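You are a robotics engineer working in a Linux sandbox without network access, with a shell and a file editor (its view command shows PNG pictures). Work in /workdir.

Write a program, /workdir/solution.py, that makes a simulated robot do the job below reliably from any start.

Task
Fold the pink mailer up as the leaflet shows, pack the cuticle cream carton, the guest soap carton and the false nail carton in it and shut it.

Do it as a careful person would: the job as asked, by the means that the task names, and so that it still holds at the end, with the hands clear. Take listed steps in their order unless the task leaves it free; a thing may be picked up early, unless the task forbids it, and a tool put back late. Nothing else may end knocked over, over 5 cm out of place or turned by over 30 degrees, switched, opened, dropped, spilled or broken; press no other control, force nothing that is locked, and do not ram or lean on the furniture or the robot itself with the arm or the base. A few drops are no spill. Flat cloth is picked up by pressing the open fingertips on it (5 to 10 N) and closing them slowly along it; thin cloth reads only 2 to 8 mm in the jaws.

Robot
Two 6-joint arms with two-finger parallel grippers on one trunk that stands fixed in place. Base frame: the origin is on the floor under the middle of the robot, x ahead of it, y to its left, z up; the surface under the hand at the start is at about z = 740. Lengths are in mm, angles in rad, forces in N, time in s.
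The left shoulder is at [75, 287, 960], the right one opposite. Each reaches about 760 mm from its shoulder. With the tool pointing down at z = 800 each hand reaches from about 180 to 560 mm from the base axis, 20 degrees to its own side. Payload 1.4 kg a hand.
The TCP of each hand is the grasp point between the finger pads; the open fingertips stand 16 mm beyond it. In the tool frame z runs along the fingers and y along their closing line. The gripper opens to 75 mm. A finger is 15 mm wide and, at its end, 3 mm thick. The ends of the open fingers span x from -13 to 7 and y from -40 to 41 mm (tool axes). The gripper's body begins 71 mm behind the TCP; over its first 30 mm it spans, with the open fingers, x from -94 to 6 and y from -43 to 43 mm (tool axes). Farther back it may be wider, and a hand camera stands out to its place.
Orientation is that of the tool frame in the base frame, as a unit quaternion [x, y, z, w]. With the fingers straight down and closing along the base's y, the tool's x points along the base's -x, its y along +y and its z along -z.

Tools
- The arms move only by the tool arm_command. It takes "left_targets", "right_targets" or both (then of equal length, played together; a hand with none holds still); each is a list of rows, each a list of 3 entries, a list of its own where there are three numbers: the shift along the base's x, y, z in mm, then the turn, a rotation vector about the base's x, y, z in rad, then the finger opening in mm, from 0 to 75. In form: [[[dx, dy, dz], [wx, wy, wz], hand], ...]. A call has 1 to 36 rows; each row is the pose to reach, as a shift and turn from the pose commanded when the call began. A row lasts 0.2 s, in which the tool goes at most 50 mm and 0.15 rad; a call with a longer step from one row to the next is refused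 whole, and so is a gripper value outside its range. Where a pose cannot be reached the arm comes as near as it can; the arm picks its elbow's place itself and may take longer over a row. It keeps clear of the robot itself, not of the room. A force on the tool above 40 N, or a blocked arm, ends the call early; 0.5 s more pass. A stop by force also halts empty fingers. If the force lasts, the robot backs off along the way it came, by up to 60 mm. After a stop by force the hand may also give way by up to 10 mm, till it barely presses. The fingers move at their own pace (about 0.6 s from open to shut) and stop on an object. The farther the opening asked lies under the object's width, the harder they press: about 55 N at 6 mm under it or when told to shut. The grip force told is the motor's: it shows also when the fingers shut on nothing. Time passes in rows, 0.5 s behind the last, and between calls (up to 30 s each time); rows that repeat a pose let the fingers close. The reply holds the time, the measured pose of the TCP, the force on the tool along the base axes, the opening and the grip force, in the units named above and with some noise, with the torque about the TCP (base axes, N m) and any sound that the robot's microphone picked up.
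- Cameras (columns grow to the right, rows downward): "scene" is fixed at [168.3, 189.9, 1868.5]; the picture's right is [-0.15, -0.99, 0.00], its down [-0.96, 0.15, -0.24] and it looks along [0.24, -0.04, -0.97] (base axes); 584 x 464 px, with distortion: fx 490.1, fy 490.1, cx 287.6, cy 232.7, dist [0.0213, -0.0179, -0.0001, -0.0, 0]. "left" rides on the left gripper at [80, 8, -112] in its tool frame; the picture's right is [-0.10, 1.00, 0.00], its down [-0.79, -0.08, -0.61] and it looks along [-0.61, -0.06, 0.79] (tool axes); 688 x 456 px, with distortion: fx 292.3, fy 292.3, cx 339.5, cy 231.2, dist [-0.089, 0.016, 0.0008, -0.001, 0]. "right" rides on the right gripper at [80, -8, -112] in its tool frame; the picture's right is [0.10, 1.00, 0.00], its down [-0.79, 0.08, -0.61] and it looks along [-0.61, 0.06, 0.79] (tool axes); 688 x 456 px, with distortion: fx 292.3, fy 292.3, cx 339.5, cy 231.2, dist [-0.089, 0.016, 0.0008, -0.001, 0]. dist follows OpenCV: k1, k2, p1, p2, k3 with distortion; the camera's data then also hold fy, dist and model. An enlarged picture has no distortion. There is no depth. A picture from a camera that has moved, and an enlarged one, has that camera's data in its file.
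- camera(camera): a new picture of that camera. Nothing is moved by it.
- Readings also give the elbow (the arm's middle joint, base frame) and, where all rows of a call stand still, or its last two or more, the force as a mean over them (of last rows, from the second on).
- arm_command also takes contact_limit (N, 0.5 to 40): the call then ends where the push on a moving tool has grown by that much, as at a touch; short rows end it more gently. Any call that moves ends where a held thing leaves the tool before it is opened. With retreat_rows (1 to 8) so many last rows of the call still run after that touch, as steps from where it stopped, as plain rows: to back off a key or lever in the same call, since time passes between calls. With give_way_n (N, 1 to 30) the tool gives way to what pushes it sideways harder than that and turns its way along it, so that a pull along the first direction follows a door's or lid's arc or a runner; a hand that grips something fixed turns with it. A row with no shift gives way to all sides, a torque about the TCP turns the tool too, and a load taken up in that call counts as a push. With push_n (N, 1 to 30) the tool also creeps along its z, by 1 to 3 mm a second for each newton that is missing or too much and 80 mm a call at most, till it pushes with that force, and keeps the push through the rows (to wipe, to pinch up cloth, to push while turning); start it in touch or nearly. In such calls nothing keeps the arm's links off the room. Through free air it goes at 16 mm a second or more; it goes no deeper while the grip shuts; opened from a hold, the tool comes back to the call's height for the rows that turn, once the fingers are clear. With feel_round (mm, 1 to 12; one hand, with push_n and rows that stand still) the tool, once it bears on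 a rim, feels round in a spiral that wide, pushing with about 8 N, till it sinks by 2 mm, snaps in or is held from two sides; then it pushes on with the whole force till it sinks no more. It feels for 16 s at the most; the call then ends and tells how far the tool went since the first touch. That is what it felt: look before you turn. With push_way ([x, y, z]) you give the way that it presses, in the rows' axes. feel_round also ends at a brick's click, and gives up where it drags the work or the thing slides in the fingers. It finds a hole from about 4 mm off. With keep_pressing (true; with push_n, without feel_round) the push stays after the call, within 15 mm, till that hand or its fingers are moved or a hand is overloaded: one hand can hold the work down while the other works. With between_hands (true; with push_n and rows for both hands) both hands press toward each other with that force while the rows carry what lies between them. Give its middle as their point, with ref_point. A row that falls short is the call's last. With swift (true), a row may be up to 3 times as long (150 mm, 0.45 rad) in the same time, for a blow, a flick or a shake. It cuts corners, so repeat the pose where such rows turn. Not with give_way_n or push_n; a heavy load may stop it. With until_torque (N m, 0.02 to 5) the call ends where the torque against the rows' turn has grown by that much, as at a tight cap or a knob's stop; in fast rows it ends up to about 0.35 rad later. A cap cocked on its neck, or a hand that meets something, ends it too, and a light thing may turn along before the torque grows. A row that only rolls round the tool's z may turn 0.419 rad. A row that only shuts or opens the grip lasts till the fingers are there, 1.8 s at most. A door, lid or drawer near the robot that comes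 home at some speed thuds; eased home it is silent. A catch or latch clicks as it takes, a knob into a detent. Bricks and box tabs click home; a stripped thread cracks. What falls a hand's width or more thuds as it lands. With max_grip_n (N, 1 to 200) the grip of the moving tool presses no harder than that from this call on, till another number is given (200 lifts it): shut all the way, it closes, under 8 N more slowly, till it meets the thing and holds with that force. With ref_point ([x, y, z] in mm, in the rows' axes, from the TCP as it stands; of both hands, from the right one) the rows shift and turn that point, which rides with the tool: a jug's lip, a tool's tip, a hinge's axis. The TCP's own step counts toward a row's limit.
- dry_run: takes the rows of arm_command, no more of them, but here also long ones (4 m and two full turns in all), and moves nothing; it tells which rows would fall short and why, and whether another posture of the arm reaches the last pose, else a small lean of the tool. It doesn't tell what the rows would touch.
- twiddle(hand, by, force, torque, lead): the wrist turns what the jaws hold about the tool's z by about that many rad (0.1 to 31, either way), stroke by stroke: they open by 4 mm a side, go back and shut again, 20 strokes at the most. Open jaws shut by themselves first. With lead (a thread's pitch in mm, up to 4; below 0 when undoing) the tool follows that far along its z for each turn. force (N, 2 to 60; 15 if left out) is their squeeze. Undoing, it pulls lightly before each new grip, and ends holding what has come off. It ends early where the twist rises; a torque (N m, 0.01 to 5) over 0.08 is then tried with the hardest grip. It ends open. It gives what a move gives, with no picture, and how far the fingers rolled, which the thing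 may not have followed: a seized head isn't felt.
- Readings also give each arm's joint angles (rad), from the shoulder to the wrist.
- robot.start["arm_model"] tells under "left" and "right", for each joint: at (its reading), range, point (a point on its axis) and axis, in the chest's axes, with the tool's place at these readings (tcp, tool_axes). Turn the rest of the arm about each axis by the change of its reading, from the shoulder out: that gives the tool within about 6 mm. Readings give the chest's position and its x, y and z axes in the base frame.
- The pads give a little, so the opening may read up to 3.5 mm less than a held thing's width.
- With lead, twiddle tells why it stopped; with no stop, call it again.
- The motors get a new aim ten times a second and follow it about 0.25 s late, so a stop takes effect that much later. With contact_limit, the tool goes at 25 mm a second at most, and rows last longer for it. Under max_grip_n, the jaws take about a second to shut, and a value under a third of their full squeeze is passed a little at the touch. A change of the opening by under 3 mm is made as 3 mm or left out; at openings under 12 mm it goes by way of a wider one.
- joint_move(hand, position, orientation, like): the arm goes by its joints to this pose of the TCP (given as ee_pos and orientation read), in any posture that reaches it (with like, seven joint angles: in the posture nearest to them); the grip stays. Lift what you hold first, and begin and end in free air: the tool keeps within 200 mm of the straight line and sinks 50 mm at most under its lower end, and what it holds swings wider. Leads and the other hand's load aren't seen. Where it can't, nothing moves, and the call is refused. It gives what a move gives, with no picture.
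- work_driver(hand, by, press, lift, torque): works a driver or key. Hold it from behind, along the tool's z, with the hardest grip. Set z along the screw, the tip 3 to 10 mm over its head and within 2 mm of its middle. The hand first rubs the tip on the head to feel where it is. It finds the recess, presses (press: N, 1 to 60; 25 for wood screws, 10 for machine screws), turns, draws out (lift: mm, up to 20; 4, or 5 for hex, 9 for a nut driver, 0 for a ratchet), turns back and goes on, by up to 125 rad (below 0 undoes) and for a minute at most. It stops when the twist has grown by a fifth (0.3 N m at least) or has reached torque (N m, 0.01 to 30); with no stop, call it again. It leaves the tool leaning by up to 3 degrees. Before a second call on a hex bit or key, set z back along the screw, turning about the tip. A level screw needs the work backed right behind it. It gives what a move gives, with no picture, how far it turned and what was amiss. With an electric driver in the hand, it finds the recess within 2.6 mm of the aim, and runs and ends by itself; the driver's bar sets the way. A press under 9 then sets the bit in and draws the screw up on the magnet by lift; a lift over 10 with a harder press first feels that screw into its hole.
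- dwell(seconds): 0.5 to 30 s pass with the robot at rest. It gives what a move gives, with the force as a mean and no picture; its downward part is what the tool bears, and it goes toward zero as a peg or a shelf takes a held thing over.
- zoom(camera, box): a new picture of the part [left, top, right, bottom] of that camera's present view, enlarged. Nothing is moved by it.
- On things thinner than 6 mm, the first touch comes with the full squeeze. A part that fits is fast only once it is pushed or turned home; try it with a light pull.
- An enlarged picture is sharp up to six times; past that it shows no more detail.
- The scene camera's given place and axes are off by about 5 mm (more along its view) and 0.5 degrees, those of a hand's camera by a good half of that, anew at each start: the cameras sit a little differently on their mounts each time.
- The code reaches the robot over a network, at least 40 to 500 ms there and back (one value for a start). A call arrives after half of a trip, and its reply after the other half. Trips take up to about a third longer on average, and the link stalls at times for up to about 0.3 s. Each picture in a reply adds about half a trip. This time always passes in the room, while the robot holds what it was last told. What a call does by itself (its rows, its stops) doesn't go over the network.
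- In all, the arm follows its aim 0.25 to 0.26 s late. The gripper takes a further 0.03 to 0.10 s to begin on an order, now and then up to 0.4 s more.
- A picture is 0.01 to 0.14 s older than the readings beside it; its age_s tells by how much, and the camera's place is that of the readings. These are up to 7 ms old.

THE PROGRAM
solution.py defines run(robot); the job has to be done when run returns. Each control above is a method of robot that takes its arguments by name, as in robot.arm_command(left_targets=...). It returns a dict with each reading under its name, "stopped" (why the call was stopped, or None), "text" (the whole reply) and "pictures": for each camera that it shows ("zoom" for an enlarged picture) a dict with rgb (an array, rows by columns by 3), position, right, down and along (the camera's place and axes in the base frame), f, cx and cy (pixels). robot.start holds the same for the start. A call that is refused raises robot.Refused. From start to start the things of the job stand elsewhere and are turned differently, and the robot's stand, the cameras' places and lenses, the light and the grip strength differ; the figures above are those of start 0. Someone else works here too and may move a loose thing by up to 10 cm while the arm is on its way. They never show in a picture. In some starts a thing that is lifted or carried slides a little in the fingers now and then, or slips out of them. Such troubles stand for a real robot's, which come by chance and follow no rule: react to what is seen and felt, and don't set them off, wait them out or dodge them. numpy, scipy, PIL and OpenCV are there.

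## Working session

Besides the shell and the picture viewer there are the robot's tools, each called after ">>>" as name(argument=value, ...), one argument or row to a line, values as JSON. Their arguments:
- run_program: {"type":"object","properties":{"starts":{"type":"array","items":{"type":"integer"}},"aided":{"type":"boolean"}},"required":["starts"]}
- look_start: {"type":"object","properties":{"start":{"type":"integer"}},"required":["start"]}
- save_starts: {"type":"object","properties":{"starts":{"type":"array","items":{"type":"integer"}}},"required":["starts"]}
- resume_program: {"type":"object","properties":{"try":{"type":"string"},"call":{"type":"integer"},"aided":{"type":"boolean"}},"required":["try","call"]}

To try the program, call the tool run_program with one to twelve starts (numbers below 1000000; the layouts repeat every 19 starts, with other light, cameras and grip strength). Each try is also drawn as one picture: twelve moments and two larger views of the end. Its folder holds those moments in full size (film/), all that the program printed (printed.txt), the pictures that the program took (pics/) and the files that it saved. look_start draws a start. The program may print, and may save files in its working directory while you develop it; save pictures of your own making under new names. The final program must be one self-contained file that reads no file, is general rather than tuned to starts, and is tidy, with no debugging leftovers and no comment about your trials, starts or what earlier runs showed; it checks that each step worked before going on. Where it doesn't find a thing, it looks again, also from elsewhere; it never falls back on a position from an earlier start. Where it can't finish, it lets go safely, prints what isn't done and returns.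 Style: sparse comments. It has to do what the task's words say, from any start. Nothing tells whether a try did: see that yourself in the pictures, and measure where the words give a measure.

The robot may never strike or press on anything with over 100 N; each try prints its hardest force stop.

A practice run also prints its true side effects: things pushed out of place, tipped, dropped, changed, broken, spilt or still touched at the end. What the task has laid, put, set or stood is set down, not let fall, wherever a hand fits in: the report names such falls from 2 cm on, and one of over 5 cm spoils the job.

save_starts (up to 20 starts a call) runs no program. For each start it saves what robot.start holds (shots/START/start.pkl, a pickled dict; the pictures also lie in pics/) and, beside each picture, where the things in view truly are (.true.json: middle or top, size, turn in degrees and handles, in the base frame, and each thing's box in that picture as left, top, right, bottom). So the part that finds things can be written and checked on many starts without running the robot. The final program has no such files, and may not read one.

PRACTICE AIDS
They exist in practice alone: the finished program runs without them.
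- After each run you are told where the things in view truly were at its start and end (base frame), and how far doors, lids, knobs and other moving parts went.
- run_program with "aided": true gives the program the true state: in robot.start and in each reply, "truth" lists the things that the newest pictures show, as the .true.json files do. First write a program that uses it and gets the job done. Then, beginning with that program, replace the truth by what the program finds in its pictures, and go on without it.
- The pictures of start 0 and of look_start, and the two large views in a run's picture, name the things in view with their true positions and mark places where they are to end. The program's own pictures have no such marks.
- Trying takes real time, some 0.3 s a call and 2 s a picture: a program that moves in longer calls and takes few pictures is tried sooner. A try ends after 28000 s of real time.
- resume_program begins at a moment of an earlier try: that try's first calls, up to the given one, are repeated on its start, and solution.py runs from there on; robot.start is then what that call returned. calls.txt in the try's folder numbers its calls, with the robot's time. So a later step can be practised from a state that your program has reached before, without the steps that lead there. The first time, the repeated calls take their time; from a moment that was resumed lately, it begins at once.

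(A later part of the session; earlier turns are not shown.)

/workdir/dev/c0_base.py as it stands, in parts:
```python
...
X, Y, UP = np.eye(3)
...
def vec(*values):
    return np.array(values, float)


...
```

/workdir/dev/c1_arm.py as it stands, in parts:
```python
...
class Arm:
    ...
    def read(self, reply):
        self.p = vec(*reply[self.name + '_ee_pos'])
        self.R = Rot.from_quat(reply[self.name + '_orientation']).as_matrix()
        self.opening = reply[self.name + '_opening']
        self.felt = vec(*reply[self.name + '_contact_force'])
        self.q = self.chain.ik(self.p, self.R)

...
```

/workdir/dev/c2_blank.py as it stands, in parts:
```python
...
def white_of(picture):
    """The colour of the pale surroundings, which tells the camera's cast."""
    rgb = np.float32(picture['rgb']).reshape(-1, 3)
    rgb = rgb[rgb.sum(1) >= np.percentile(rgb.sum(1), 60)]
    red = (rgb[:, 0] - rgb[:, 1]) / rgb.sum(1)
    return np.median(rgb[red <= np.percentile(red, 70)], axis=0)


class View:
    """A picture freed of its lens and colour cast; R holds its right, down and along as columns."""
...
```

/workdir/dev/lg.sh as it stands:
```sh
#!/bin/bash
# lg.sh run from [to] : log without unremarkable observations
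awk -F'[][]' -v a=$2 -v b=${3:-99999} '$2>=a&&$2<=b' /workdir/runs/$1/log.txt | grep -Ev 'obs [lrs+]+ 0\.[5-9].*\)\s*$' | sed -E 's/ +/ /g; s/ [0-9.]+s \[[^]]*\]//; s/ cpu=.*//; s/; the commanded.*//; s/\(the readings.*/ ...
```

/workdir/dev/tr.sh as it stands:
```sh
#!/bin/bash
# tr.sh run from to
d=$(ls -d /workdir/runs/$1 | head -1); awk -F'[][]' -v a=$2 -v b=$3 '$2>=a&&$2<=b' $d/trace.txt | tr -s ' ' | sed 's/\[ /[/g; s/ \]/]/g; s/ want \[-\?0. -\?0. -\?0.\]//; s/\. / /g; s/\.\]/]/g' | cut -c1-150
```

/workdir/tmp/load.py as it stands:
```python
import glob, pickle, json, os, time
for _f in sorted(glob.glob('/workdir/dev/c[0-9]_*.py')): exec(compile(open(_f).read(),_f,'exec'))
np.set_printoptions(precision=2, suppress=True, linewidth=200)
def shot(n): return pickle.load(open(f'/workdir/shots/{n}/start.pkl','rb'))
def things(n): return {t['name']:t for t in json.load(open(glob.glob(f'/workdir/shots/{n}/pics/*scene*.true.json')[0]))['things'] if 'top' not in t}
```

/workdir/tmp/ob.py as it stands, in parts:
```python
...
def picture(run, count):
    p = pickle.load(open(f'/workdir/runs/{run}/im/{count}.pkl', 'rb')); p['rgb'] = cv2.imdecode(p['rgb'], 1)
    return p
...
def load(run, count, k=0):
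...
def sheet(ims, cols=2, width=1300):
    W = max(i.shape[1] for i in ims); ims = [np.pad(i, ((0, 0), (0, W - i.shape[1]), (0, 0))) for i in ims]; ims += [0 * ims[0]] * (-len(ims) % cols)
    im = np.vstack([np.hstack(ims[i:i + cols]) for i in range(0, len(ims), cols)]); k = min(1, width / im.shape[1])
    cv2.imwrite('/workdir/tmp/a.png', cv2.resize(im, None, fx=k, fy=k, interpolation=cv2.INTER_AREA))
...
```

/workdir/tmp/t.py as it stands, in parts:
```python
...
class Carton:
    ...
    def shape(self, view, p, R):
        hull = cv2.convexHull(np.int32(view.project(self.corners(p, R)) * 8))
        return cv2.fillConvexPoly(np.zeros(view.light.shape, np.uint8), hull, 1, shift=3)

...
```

>>> run_program(
  starts=[5,16,17,11],
  aided=true,
)

```text
start 5: the program ran to its end; ended at 1633 s after 953 calls; force stops 0; side effects: none; picture: runs/093_start5/film.png
truly, at the start (base frame, mm): pink mailer middle [423.0, 272.0, 741.0], turned -80.0 degrees; cuticle cream carton middle [436.0, -146.0, 753.0], turned -80.0 degrees; pink mailer top [427.0, 272.0, 743.0], turned -80.0 degrees; guest soap carton middle [495.0, -135.0, 752.0], turned -80.0 degrees; false nail carton middle [556.0, -124.0, 752.0], turned -80.0 degrees; pink mailer front wall middle [342.0, 257.0, 741.0], turned to 0.0 degrees (shut 90.0, open 0.0); pink mailer right front ear middle [362.0, 152.0, 741.0], turned to -0.0 degrees (shut 90.0, open 0.0); pink mailer left front ear middle [324.0, 364.0, 741.0], turned to -0.0 degrees (shut 90.0, open 0.0); folded purple t-shirt middle [456.0, -462.0, 769.0], turned -89.0 degrees; pink mailer right outer wall middle [444.0, 154.0, 741.0], turned to -0.0 degrees (shut 90.0, open 0.0); folded purple t-shirt middle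 [462.0, -458.0, 749.0], turned -91.0 degrees; pink mailer left outer wall middle [402.0, 390.0, 741.0], turned to -0.0 degrees (shut 90.0, open 0.0); pink mailer right wall top middle [450.0, 119.0, 741.0], turned to -0.0 degrees (shut 90.0, open 0.0); pink mailer back wall middle [505.0, 286.0, 741.0], turned to -0.0 degrees (shut 90.0, open 0.0); pink mailer left wall top middle [396.0, 424.0, 741.0], turned to -0.0 degrees (shut 90.0, open 0.0); pink mailer right inner wall middle [456.0, 86.0, 741.0], turned to -0.0 degrees (shut 90.0, open 0.0)
truly, at the end (base frame, mm): pink mailer middle [351.0, 145.0, 741.0], turned -101.0 degrees; cuticle cream carton middle [384.0, 141.0, 752.0], turned -100.0 degrees; pink mailer top [354.0, 144.0, 743.0], turned -101.0 degrees; guest soap carton middle [339.0, 107.0, 751.0], turned -100.0 degrees; false nail carton middle [556.0, -124.0, 752.0], turned -80.0 degrees; folded purple t-shirt middle [456.0, -462.0, 769.0], turned -89.0 degrees; folded purple t-shirt middle [462.0, -458.0, 749.0], turned -91.0 degrees; gift tray middle [495.0, -135.0, 746.0], turned -80.0 degrees; pink mailer left wall top middle [366.0, 229.0, 804.0], turned to 93.0 degrees (shut 90.0, open 0.0); pink mailer left front ear middle [337.0, 234.0, 772.0], turned to 89.4 degrees (shut 90.0, open 0.0); pink mailer left lid wing middle [421.0, 234.0, 854.0], turned to 1.3 degrees (shut 90.0, open 0.0); pink mailer left outer wall middle [367.0, 232.0, 773.0], turned to 89.6 degrees (shut 90.0, open 0.0); pink mailer left inner wall middle [365.0, 225.0, 774.0], turned to 86.4 degrees (shut 90.0, open 0.0)
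truly, parts that move: pink mailer front wall turns from 90 (shut) to 0 (open) degrees: 0 at the start, 0 to 159.7 on the way, 89.4 at the end; pink mailer right front ear turns from 90 (shut) to 0 (open) degrees: -0 at the start, -61.3 to 163.7 on the way, 89.4 at the end; pink mailer left front ear turns from 90 (shut) to 0 (open) degrees: -0 at the start, -61.3 to 167.6 on the way, 89.4 at the end; pink mailer right outer wall turns from 90 (shut) to 0 (open) degrees: -0 at the start, -0.1 to 90.4 on the way, 89.6 at the end; pink mailer left outer wall turns from 90 (shut) to 0 (open) degrees: -0 at the start, -0.1 to 90.4 on the way, 89.6 at the end; pink mailer right wall top turns from 90 (shut) to 0 (open) degrees: -0 at the start, -2 to 99.1 on the way, 94.8 at the end; pink mailer back wall turns from 90 (shut) to 0 (open) degrees: -0 at the start, -0.3 to 158.2 on the way, 89.4 at the end; pink mailer left wall top turns from 90 (shut) to 0 (open) degrees: -0 at the start, -3.1 to 99.2 on the way, 93 at the end
Trying again: the false nail carton does not stay in its place.
Trying again: the false nail carton does not stay in its place.
Trying again: the false nail carton does not stay in its place.
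Trying again: the false nail carton does not stay in its place.
Stopped: pack failed four times. Not done: packing the false nail carton; folding the wings and shutting the lid.

start 16: the program ran to its end; ended at 1386 s after 891 calls; force stops 0; side effects: gift front is still touched; picture: runs/093_start16/film.png
truly, at the start (base frame, mm): pink mailer middle [344.0, 99.0, 741.0], turned -61.0 degrees; cuticle cream carton middle [436.0, -283.0, 753.0], turned 60.0 degrees; pink mailer top [348.0, 101.0, 743.0], turned -61.0 degrees; guest soap carton middle [384.0, -253.0, 752.0], turned 60.0 degrees; false nail carton middle [330.0, -221.0, 752.0], turned 60.0 degrees; pink mailer front wall middle [272.0, 59.0, 741.0], turned to 0.0 degrees (shut 90.0, open 0.0); pink mailer right front ear middle [325.0, -35.0, 741.0], turned to -0.0 degrees (shut 90.0, open 0.0); pink mailer left front ear middle [221.0, 154.0, 741.0], turned to -0.0 degrees (shut 90.0, open 0.0); pink mailer right outer wall middle [402.0, -7.0, 741.0], turned to -0.0 degrees (shut 90.0, open 0.0); gift tray middle [384.0, -253.0, 746.0], turned 60.0 degrees; pink mailer left outer wall middle [287.0, 204.0, 741.0], turned to -0.0 degrees (shut 90.0, open 0.0); pink mailer back wall middle [417.0, 139.0, 741.0], turned to -0.0 degrees (shut 90.0, open 0.0); pink mailer right wall top middle [419.0, -37.0, 741.0], turned to -0.0 degrees (shut 90.0, open 0.0); pink mailer left wall top middle [270.0, 234.0, 741.0], turned to -0.0 degrees (shut 90.0, open 0.0); pink mailer right back ear middle [468.0, 44.0, 741.0], turned to 0.0 degrees (shut 90.0, open 0.0); pink mailer left back ear middle [364.0, 232.0, 741.0], turned to 0.0 degrees (shut 90.0, open 0.0)
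truly, at the end (base frame, mm): pink mailer middle [355.0, 152.0, 741.0], turned -98.0 degrees; cuticle cream carton middle [388.0, 159.0, 752.0], turned 88.0 degrees; pink mailer top [359.0, 152.0, 743.0], turned -98.0 degrees; guest soap carton middle [345.0, 116.0, 751.0], turned 81.0 degrees; false nail carton middle [353.0, 182.0, 759.0], turned 81.0 degrees; pink mailer front wall middle [305.0, 160.0, 773.0], turned to 90.9 degrees (shut 90.0, open 0.0); pink mailer right inner wall middle [343.0, 72.0, 773.0], turned to 84.6 degrees (shut 90.0, open 0.0); pink mailer right outer wall middle [342.0, 65.0, 773.0], turned to 89.6 degrees (shut 90.0, open 0.0); pink mailer right wall top middle [343.0, 68.0, 804.0], turned to 94.7 degrees (shut 90.0, open 0.0); pink mailer back wall middle [406.0, 145.0, 773.0], turned to 89.5 degrees (shut 90.0, open 0.0); pink mailer right back ear middle [372.0, 64.0, 772.0], turned to 89.4 degrees (shut 90.0, open 0.0); pink mailer left inner wall middle [367.0, 233.0, 773.0], turned to 85.9 degrees (shut 90.0, open 0.0); pink mailer left wall top middle [368.0, 236.0, 804.0], turned to 93.5 degrees (shut 90.0, open 0.0); pink mailer left outer wall middle [368.0, 240.0, 773.0], turned to 89.6 degrees (shut 90.0, open 0.0); pink mailer left back ear middle [396.0, 232.0, 772.0], turned to 89.4 degrees (shut 90.0, open 0.0); pink mailer right lid wing middle [376.0, 70.0, 856.0], turned to 87.5 degrees (shut 90.0, open 0.0)
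truly, parts that move: pink mailer front wall turns from 90 (shut) to 0 (open) degrees: 0 at the start, 0 to 159 on the way, 90.9 at the end; pink mailer right front ear turns from 90 (shut) to 0 (open) degrees: -0 at the start, -57 to 163.6 on the way, 89.5 at the end; pink mailer left front ear turns from 90 (shut) to 0 (open) degrees: -0 at the start, -57 to 167.7 on the way, 89.5 at the end; pink mailer right outer wall turns from 90 (shut) to 0 (open) degrees: -0 at the start, -0.1 to 90.4 on the way, 89.6 at the end; pink mailer left outer wall turns from 90 (shut) to 0 (open) degrees: -0 at the start, -0.1 to 90.4 on the way, 89.6 at the end; pink mailer back wall turns from 90 (shut) to 0 (open) degrees: -0 at the start, -0.1 to 155.7 on the way, 89.5 at the end; pink mailer right wall top turns from 90 (shut) to 0 (open) degrees: -0 at the start, -0.3 to 99.5 on the way, 94.7 at the end; pink mailer left wall top turns from 90 (shut) to 0 (open) degrees: -0 at the start, -3.1 to 99.3 on the way, 93.5 at the end
Trying again: the robot refused: row 1 steps farther than a row can; nothing moved.
Trying again: the robot refused: row 1 steps farther than a row can; nothing moved.
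Trying again: the robot refused: row 1 steps farther than a row can; nothing moved.
Trying again: the robot refused: row 1 steps farther than a row can; nothing moved.
Stopped: shut failed four times. Not done: folding the wings and shutting the lid.

start 17: the program ran to its end; ended at 569 s after 385 calls; force stops 0; side effects: gift right inner is still touched; picture: runs/093_start17/film.png
truly, at the start (base frame, mm): pink mailer middle [337.0, 390.0, 741.0], turned 131.0 degrees; cuticle cream carton middle [304.0, -43.0, 753.0], turned -104.0 degrees; pink mailer top [334.0, 387.0, 743.0], turned 131.0 degrees; guest soap carton middle [362.0, -58.0, 752.0], turned -104.0 degrees; false nail carton middle [422.0, -73.0, 752.0], turned -104.0 degrees; pink mailer back wall middle [273.0, 336.0, 741.0], turned to -0.0 degrees (shut 90.0, open 0.0); pink mailer lid middle [212.0, 283.0, 741.0], turned to -0.0 degrees (shut 90.0, open 0.0); pink mailer right lid wing middle [147.0, 359.0, 741.0], turned to 0.0 degrees (shut 90.0, open 0.0); pink mailer right back ear middle [205.0, 418.0, 741.0], turned to 0.0 degrees (shut 90.0, open 0.0); pink mailer left lid wing middle [277.0, 207.0, 741.0], turned to 0.0 degrees (shut 90.0, open 0.0); pink mailer left back ear middle [345.0, 255.0, 741.0], turned to 0.0 degrees (shut 90.0, open 0.0); pink mailer tuck flap middle [153.0, 232.0, 741.0], turned to -0.0 degrees (shut 90.0, open 0.0); gift tray middle [362.0, -58.0, 746.0], turned -104.0 degrees; pink mailer right outer wall middle [259.0, 481.0, 741.0], turned to -0.0 degrees (shut 90.0, open 0.0); pink mailer left outer wall middle [415.0, 298.0, 741.0], turned to -0.0 degrees (shut 90.0, open 0.0); pink mailer right wall top middle [236.0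, 507.0, 741.0], turned to -0.0 degrees (shut 90.0, open 0.0)
truly, at the end (base frame, mm): pink mailer middle [344.0, 285.0, 742.0], turned -103.0 degrees; cuticle cream carton middle [304.0, -43.0, 753.0], turned -104.0 degrees; pink mailer top [348.0, 284.0, 743.0], turned -103.0 degrees; guest soap carton middle [362.0, -58.0, 752.0], turned -104.0 degrees; false nail carton middle [422.0, -73.0, 752.0], turned -104.0 degrees; pink mailer right inner wall middle [303.0, 101.0, 741.0], turned to 0.2 degrees (shut 90.0, open 0.0); pink mailer right wall top middle [310.0, 134.0, 741.0], turned to -0.2 degrees (shut 90.0, open 0.0); pink mailer right outer wall middle [318.0, 168.0, 742.0], turned to -0.0 degrees (shut 90.0, open 0.0); pink mailer right back ear middle [393.0, 164.0, 761.0], turned to -1.4 degrees (shut 90.0, open 0.0); pink mailer right front ear middle [242.0, 198.0, 749.0], turned to 0.0 degrees (shut 90.0, open 0.0); gift tray middle [362.0, -58.0, 746.0], turned -104.0 degrees; pink mailer right lid wing middle [455.0, 158.0, 816.0], turned to 0.2 degrees (shut 90.0, open 0.0); pink mailer back wall middle [417.0, 269.0, 763.0], turned to 42.0 degrees (shut 90.0, open 0.0); pink mailer front wall middle [264.0, 303.0, 750.0], turned to 15.2 degrees (shut 90.0, open 0.0); pink mailer lid middle [477.0, 256.0, 816.0], turned to -1.9 degrees (shut 90.0, open 0.0); pink mailer left front ear middle [289.0, 408.0, 749.0], turned to 0.0 degrees (shut 90.0, open 0.0)
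truly, parts that move: pink mailer back wall turns from 90 (shut) to 0 (open) degrees: -0 at the start, -0.2 to 81.2 on the way, 42 at the end; pink mailer lid turns from 90 (shut) to 0 (open) degrees: -0 at the start, -1.9 to 8.8 on the way, -1.9 at the end; pink mailer right lid wing turns from 90 (shut) to 0 (open) degrees: 0 at the start, 0 to 0.2 on the way, 0.2 at the end; pink mailer right back ear turns from 90 (shut) to 0 (open) degrees: 0 at the start, -1.4 to 0.3 on the way, -1.4 at the end; pink mailer left lid wing turns from 90 (shut) to 0 (open) degrees: 0 at the start, -0.5 to 4.9 on the way, -0.5 at the end; pink mailer left back ear turns from 90 (shut) to 0 (open) degrees: 0 at the start, -1.4 to 0 on the way, -1.4 at the end; pink mailer tuck flap turns from 90 (shut) to 0 (open) degrees: -0 at the start, -0 to -0 on the way, 0 at the end; pink mailer right outer wall turns from 90 (shut) to 0 (open) degrees: -0 at the start, -0 to 1.2 on the way, -0 at the end
Trying again: the robot refused: row 1 steps farther than a row can; nothing moved.
Trying again: the robot refused: row 1 steps farther than a row can; nothing moved.
Trying again: the robot refused: row 1 steps farther than a row can; nothing moved.
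Stopped: swing back failed four times. Not done: standing up the back wall; standing up the front wall; folding the left side; folding the right side; packing the cuticle cream carton; packing the guest soap carton; packing the false nail carton; folding the wings and shutting the lid.

start 11: the program ran to its end; ended at 1712 s after 916 calls; force stops 0; side effects: none; picture: runs/093_start11/film.png
truly, at the start (base frame, mm): pink mailer middle [369.0, 80.0, 741.0], turned -63.0 degrees; cuticle cream carton middle [347.0, -306.0, 753.0], turned -79.0 degrees; pink mailer top [373.0, 82.0, 743.0], turned -63.0 degrees; guest soap carton middle [406.0, -294.0, 752.0], turned -79.0 degrees; false nail carton middle [467.0, -282.0, 752.0], turned -79.0 degrees; pink mailer front wall middle [296.0, 42.0, 741.0], turned to 0.0 degrees (shut 90.0, open 0.0); pink mailer left front ear middle [248.0, 138.0, 741.0], turned to -0.0 degrees (shut 90.0, open 0.0); pink mailer right front ear middle [346.0, -53.0, 741.0], turned to -0.0 degrees (shut 90.0, open 0.0); pink mailer left outer wall middle [315.0, 187.0, 741.0], turned to -0.0 degrees (shut 90.0, open 0.0); pink mailer right outer wall middle [424.0, -27.0, 741.0], turned to -0.0 degrees (shut 90.0, open 0.0); pink mailer left wall top middle [299.0, 218.0, 741.0], turned to -0.0 degrees (shut 90.0, open 0.0); pink mailer right wall top middle [440.0, -58.0, 741.0], turned to -0.0 degrees (shut 90.0, open 0.0); pink mailer back wall middle [444.0, 118.0, 741.0], turned to -0.0 degrees (shut 90.0, open 0.0); gift tray middle [406.0, -294.0, 746.0], turned -79.0 degrees; pink mailer left inner wall middle [284.0, 248.0, 741.0], turned to -0.0 degrees (shut 90.0, open 0.0); pink mailer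 left back ear middle [393.0, 213.0, 741.0], turned to 0.0 degrees (shut 90.0, open 0.0)
truly, at the end (base frame, mm): pink mailer middle [333.0, 139.0, 742.0], turned -100.0 degrees; cuticle cream carton middle [369.0, 137.0, 752.0], turned -98.0 degrees; pink mailer top [337.0, 138.0, 743.0], turned -100.0 degrees; guest soap carton middle [322.0, 100.0, 752.0], turned -101.0 degrees; false nail carton middle [467.0, -282.0, 752.0], turned -79.0 degrees; gift tray middle [406.0, -294.0, 746.0], turned -79.0 degrees; folded purple t-shirt middle [406.0, -612.0, 769.0], turned -89.0 degrees; folded purple t-shirt middle [412.0, -608.0, 749.0], turned -91.0 degrees; pink mailer left wall top middle [349.0, 222.0, 804.0], turned to 93.7 degrees (shut 90.0, open 0.0); pink mailer left front ear middle [320.0, 228.0, 772.0], turned to 89.4 degrees (shut 90.0, open 0.0); pink mailer left lid wing middle [404.0, 227.0, 854.0], turned to 1.3 degrees (shut 90.0, open 0.0); pink mailer left outer wall middle [349.0, 226.0, 773.0], turned to 89.6 degrees (shut 90.0, open 0.0); pink mailer left inner wall middle [348.0, 219.0, 773.0], turned to 85.6 degrees (shut 90.0, open 0.0)
truly, parts that move: pink mailer front wall turns from 90 (shut) to 0 (open) degrees: 0 at the start, 0 to 159.4 on the way, 89.4 at the end; pink mailer left front ear turns from 90 (shut) to 0 (open) degrees: -0 at the start, -60.5 to 168.7 on the way, 89.4 at the end; pink mailer right front ear turns from 90 (shut) to 0 (open) degrees: -0 at the start, -60.5 to 164.3 on the way, 89.4 at the end; pink mailer left outer wall turns from 90 (shut) to 0 (open) degrees: -0 at the start, -0 to 90.4 on the way, 89.6 at the end; pink mailer right outer wall turns from 90 (shut) to 0 (open) degrees: -0 at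 the start, -0.1 to 90.4 on the way, 89.6 at the end; pink mailer left wall top turns from 90 (shut) to 0 (open) degrees: -0 at the start, -3.5 to 99.2 on the way, 93.7 at the end; pink mailer right wall top turns from 90 (shut) to 0 (open) degrees: -0 at the start, -0.2 to 99.2 on the way, 94.8 at the end; pink mailer back wall turns from 90 (shut) to 0 (open) degrees: -0 at the start, -0.3 to 158.3 on the way, 89.4 at the end
Trying again: out of reach.
Trying again: the false nail carton does not stay in its place.
Trying again: the false nail carton does not stay in its place.
Trying again: the false nail carton does not stay in its place.
Trying again: the false nail carton does not stay in its place.
Stopped: pack failed four times. Not done: packing the false nail carton; folding the wings and shutting the lid.
```

```bash
cd /workdir; for s in 5 16 11; do echo "#### $s"; bash dev/lg.sh 093_start$s 0 | grep -E '==|!|REJ|PRINT|stop|heard|purple' | sed -E 's/^\[([0-9]+)\] == ([a-z_0-9-]+) t=.*/\2@\1/; s/ obs//; s/ d\([^)]*\)//' | tr '\n' ' ' | sed 's/ \[/\n[/g' | cut -c1-200 | head -34; done
```

```text
#### 5
measure@1
[6] locate purple scene True d[-10.4 1. -0.5] -2 tilt 0 peel_front@132 tip_floor@153 swing_back@191 force_back@227 force_front@247 tuck_ear_1_back@266 tuck_ear_1_front@314 right_back@340 peel_side_1@3
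[442] seat_side<lock_side heard: click tuck_ear_-1_front@453 tuck_ear_-1_back@494
[528] r+s 0.80 fearR=91~1/88! bearR=91~0/89 peel_side_-1@528
[531] r+s 0.82 fearR=91~1/88! peel_side_-1@555 raise_side_-1@581 raise_side_-1@607 lock_side_-1@632
[662] seat_side<lock_side heard: click pack_0@667 pack_1@720 pack_2@746
[748] locate purple right False 
[750] locate purple scene False 
[752] locate purple right True d[-8.4 0.7 -0.5] 3 tilt 0
[757] locate purple right False 
[759] locate purple scene False 
[761] locate purple right True d[-7.7 1.3 -0.5] 1 tilt 0
[766] locate purple right False 
[768] locate purple scene False 
[770] locate purple right True d[-7.6 0.3 -0.5] 1 tilt 0
[775] locate purple right False 
[777] locate purple scene False 
[779] locate purple right True d[-8.7 0.1 -0.5] 1 tilt 0
[782] locate purple scene False 
[784] locate purple right True d[-7.8 0.8 -0.5] -1 tilt 0
[784] PRINT Trying again: the false nail carton does not stay in its place. pack_2@795
[800] locate purple right False 
[802] locate purple scene False 
[804] locate purple right True d[-8.3 1.1 -0.5] 1 tilt 0
[809] locate purple right False 
[811] locate purple scene False 
[813] locate purple right True d[-6.8 1.3 -0.5] -1 tilt 0
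[818] locate purple right False 
[820] locate purple scene False 
[822] locate purple right True d[-8.1 1.8 -0.5] 2 tilt 0
[827] locate purple right False 
[829] locate purple scene False 
[831] locate purple right True d[-6.9 0.4 -0.5] 0 tilt 0
[834] locate purple scene False 
#### 16
measure@1
[9] locate purple scene True d[-4.3 -6.3 -0.5] 0 tilt 0 peel_front@134 tip_floor@156 swing_back@197 force_back@228 force_front@248 tuck_ear_1_back@270 tuck_ear_1_front@319 right_back@346 peel_side_1@3
[410] l+s 0.82 outerL=40~0 topL=5~2/1! innerL=12~2/14 lock_side_1@410
[437] seat_side<lock_side heard: click
[442] l+s 0.84 fearL=93~0/89! outerL=90~0 topL=94~4/95 innerL=86~4 tuck_ear_-1_front@448
[496] r+s 0.79 fearR=92~1/88! tuck_ear_-1_back@496
[505] s 0.69 fearR=92~1/88!
[532] r+s 0.76 fearR=91~1/84! bearR=90~0/88 peel_side_-1@532
[535] r+s 0.80 fearR=91~1/84! raise_side_-1@555 lock_side_-1@580
[593] roll_side<lock_side stopped in row 4 (right hand): the held thing left the tool; the comma
[609] seat_side<lock_side heard: click pack_0@620
[650] r+s 0.28 REJECTED pack_1@665 pack_2@690
[695] locate purple right True d[-12.6 -0.6 -0.5] 0 tilt 0
[708] follow purple right True d[-4.8 -1.9 -0.6] -1 tilt 6
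[718] follow purple right True d[-4.5 18.5 -8.2] 3 tilt 13 fold_wing_-1@718 fold_flap@763 fold_wing_1@783 shut@820
[834] PRINT Trying again: the robot refused: row 1 steps farther than a row can; nothing moved. shut@843
[843] PRINT Trying again: the robot refused: row 1 steps farther than a row can; nothing moved. shut@850
[850] PRINT Trying again: the robot refused: row 1 steps farther than a row can; nothing moved. shut@857
[857] PRINT Trying again: the robot refused: row 1 steps farther than a row can; nothing moved. shut@864
[864] PRINT Stopped: shut failed four times. Not done: folding the wings and shutting the lid. 
#### 11
measure@1
[6] locate purple scene True d[ 9.1 8.9 -0.5] 2 tilt 0 peel_front@149
[169] PRINT Trying again: out of reach.
[176] l+s 0.76 front=-0~-0/4!
[180] r+s 0.77 front=-0~-0/4! peel_front@181
[184] l+s 0.74 front=-0~0/4! tip_floor@203 swing_back@240 force_back@273 force_front@293 tuck_ear_1_back@313 tuck_ear_1_front@362 right_back@385 peel_side_1@403 raise_side_1@424 lock_side_1@452
[471] seat_side<lock_side heard: click
[485] l+s 0.83 topL=101~3/95! tuck_ear_-1_front@485 tuck_ear_-1_back@528
[562] r+s 0.73 fearR=91~0/88! bearR=92~0 peel_side_-1@562
[565] r+s 0.81 fearR=91~0/88!
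[586] r+s 0.76 fearR=91~0/88! innerR=4~1 peel_side_-1@586 raise_side_-1@611 lock_side_-1@636
[655] seat_side<lock_side heard: click pack_0@667 pack_1@709 pack_2@735
[738] locate purple right False 
[741] locate purple scene True d[ 7.1 9.3 -0.5] 2 tilt 0
[744] locate purple right False 
[747] locate purple scene True d[ 7. 9.4 -0.5] 2 tilt 0
[753] locate purple right False 
[756] locate purple scene True d[ 7.2 8.2 -0.5] 0 tilt 0
[762] locate purple right False 
[765] locate purple scene True d[ 7. 9.4 -0.5] 2 tilt 0
[768] locate purple scene True d[ 7. 9.4 -0.5] 2 tilt 0
[768] PRINT Trying again: the false nail carton does not stay in its place. pack_2@778
[784] locate purple right False 
[787] locate purple scene True d[ 7.1 8.2 -0.5] 0 tilt 0
[793] locate purple right False 
[796] locate purple scene True d[ 7. 9.4 -0.5] 2 tilt 0
[800] locate purple right False 
[803] locate purple scene True d[ 7.1 8.2 -0.5] 0 tilt 0
[809] locate purple right False 
[812] locate purple scene True d[ 7.1 8.2 -0.5] 0 tilt 0
[815] locate purple scene True d[ 7.1 8.2 -0.5] 0 tilt 0
[815] PRINT Trying again: the false nail carton does not stay in its place. pack_2@825
[831] locate purple right False 
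[834] locate purple scene True d[ 7. 9.4 -0.5] 2 tilt 0
```

```bash
cd /workdir && bash dev/tr.sh 093_start16 700 718 | cut -c1-120; bash dev/tr.sh 093_start16 815 838 | cut -c1-120 | tail -8; bash dev/lg.sh 093_start17 300 | head -14;  bash dev/tr.sh 093_start17 350 372 | cut -c1-120 | tail -8; bash dev/tr.sh 093_start11 160 170 | cut -c1-120 | tail -6; sed -n '165,169p' runs/093_start11/calls.txt
```

```text
[700] pick<pack r tip [17.6 -374.8 10] err [-1 -0.3 -0.1] F [0.8 -0.4 1.1] g 50.4 
[701] pick<pack r tip [18.6 -375.6 9.2] err [-0.1 -1.1 -0.8] F [-2.2 0.2 0.3] g 33.3 
[702] pick<pack r tip [24.7 -375.4 50.1] err [6 -1 0.1] F [-0.4 1.3 -1.7] g 33.3 
[703] go<pack r tip [-8.3 38 87.2] err [-4.3 5 2.2] F [-2 -8.2 -1.4] g 33.3 
[704] settle<pack r tip [-8.4 29.2 78.6] err [-4.4 -3.8 -6.4] F [3.2 7.3 -0.3] g 33.3 
[705] settle<pack r tip [-4.7 33.7 83.7] err [-0.7 0.7 -1.3] F [0.5 0.4 -1.7] g 33.3 
[706] settle<pack r tip [-4.1 33 84.5] err [-0.1 0 -0.5] F [3.5 6.9 -0.1] g 33.3 
[709] set_down<pack r tip [-1.6 32.7 89.6] err [2.4 0.8 5.6] F [-3.7 -7.5 0] g 33.3 
[710] set_down<pack r tip [-3.5 30.6 40.6] err [0.5 -1.3 4.6] F [-1.1 -0.9 1.4] g 33.3 
[711] settle<set_down r tip [-2.3 34.4 36.9] err [1.7 2.5 0.8] F [-2.8 -7.4 0.1] g 33.3 
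[712] settle<set_down r tip [-3.2 34.5 36.7] err [0.8 2.6 0.7] F [-2.7 -7 0.3] g 33.3 
[713] settle<set_down r tip [-4.3 30.8 34] err [-0.3 -1.1 -2.1] F [1.2 2 1.2] g 33.3 
[714] set_down<pack r tip [-5.4 30.2 16.8] err [-1.4 -1.8 2.7] F [-3.2 -6.3 3.7] g 33.3 
[715] set_down<pack r tip [-2.8 31.1 43.2] err [1.2 -0.8 -0.9] F [-0.5 0.3 -1.4] g 40.3 
[716] go<pack r tip [-28.1 -1.6 150.4] err [-3.1 -1.6 0.4] F [1.8 1.6 -1.8] g 40.3 
[831] land<hold l tip [-4.7 84.1 66.2] err [0.3 -1.9 0.4] F [-0.9 0.6 4.6] g 0.5 
[832] land<hold l tip [-4.7 83.6 66.1] err [0.3 -2.4 1.7] F [-1.5 1.7 5.3] g 0.5 
[833] land<hold l tip [-4.7 83.5 66.1] err [0.3 -2.5 3.2] F [-0.7 2.8 8.3] g 0.5 
[834] land<hold l tip [-4.4 86.2 64.4] err [-0.5 2.6 -2.5] want [0 0 -22] F [1.8 2.1 19.7] g 0.0 
[835] leave<free l tip [-0.2 84 108.7] err [4.2 -2.2 -0.7] F [0.2 0.2 -0.6] g 0.5 
[836] go<park l tip [-187.7 429.9 192] err [-3 -0 2] F [-3 -4.4 -0.9] g 74.9 
[837] go<survey l tip [-56.9 95.5 126.9] err [-1.9 5.5 1.9] F [3 -0.7 -0.2] g 24.2 
[838] back_out<survey l tip [-181.8 429.9 187.6] err [2.9 -0 -2.4] F [-1.3 -4.8 -1.6] g 72.8 
[304] obs l+s 0.70 d(-3,-6,-0.2) front=15~0/15 back=31~1/32
[304] == swing_back t=449
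[344] obs l+s 0.72 d(-3,-6,0.4) back=42~1 bearL=-4~1/-1
[344] == swing_back t=521
[345] PRINT Trying again: the robot refused: row 1 steps farther than a row can; nothing moved.
[349] obs l+s 0.71 d(-3,-6,0.4) lid=-4~1 wingL=-3~1
[351] == swing_back t=543
[351] PRINT Trying again: the robot refused: row 1 steps farther than a row can; nothing moved.
[356] == swing_back t=556
[356] PRINT Trying again: the robot refused: row 1 steps farther than a row can; nothing moved.
[361] == swing_back t=569
[361] PRINT Stopped: swing back failed four times. Not done: standing up the back wall; standing up the front wall; folding the left side; folding the right sid
[361] END t=569
[350] go<park l tip [-176.5 289.5 189.6] err [2.1 0.5 -0.4] F [-1.6 -4.4 -1.9] g 74.9 
[351] back_out<clear l tip [-176.4 289.5 189.6] err [2.2 0.5 -0.4] F [-1.4 -4.1 -1.1] g 74.9 
[352] go<survey l tip [-56.6 90.1 124.7] err [-1.6 0.1 -0.3] F [2.7 1.4 -0.1] g 0.0 
[355] go<park l tip [-180 289.6 190.3] err [-1.1 0.6 0.3] F [-0.5 -2.4 -0.9] g 74.9 
[356] back_out<clear l tip [-180.1 289.5 190.4] err [-1.2 0.5 0.4] F [-0.9 -2.7 -1.1] g 74.9 
[357] go<survey l tip [-54.3 90.6 123.8] err [0.7 0.6 -1.2] F [0.9 1 0.6] g 0.0 
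[360] go<park l tip [-177.7 290.1 191.6] err [1.4 0.9 1.6] F [-0.7 -4.6 -0.5] g 74.9 
[361] back_out<clear l tip [-177.7 290.1 191.7] err [1.4 0.9 1.7] F [-1.2 -4.9 -1.1] g 74.9 
[165] peel<peel_front l tip [-58.1 -41.5 -0.1] err [-13.2 3.2 -2.7] want [0 0 -15] F [-4.8 2.8 25.3] g 74.3 
[166] peel<peel_front l tip [-55 -40.8 1.5] err [-10.1 3.9 -1.1] want [0 0 -15] F [0.4 0.6 13.8] g 58.2 
[167] peel<peel_front l tip [-46.4 -40.6 -3.4] err [-1.5 4.1 -7.7] want [0 0 -15] F [-1.1 1.6 13] g 48.3 
[168] peel<peel_front l tip [-54.5 -46.8 0.3] err [-9.6 -2.1 -2.3] want [0 0 -15] F [-2.6 0.2 19.3] g 74.3 
[169] leave<peel l tip [-56.4 -47.5 -1] err [-2 -0.6 -41.3] F [-3.6 0.6 23] g 74.3 
[170] back_out<clear l tip [-45.5 -47.4 2.9] err [-0.6 -2.7 0.3] F [1.7 -0.5 -1.9] g 68.8 
165 273.9 s arm_command
166 276.1 s arm_command
167 278.8 s arm_command
168 282.7 s arm_command
169 283.9 s arm_command
```

```bash
cd /workdir && python3 - <<'E'
exec(open('/workdir/tmp/ob.py').read().split("if __name__")[0])
ims=[]
for run,c in (('093_start5',748),('093_start5',750),('093_start11',738),('093_start16',707),('093_start16',717),('093_start16',649)):
    p=picture(run,c); st=pickle.load(open(f'runs/{run}/start.pkl','rb'))
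    cam='right' if p['rgb'].shape[1]==688 else 'scene'
    v=View(p,white_of(st['pictures'][cam]))
    im=cv2.undistort(np.ascontiguousarray(p['rgb'][:,:,::-1]), np.r_[np.c_[np.diag(v.f), v.c], [UP]], vec(*p.get('dist', np.zeros(5))))
    cs=cv2.findContours(np.uint8(v.colours['purple']),cv2.RETR_LIST,cv2.CHAIN_APPROX_NONE)[0]; cv2.drawContours(im,cs,-1,(0,255,0),1)
    ims.append(cv2.resize(im,None,fx=456/im.shape[0],fy=456/im.shape[0]))
sheet(ims,2,1200)
E
```

```text
(no output)
```

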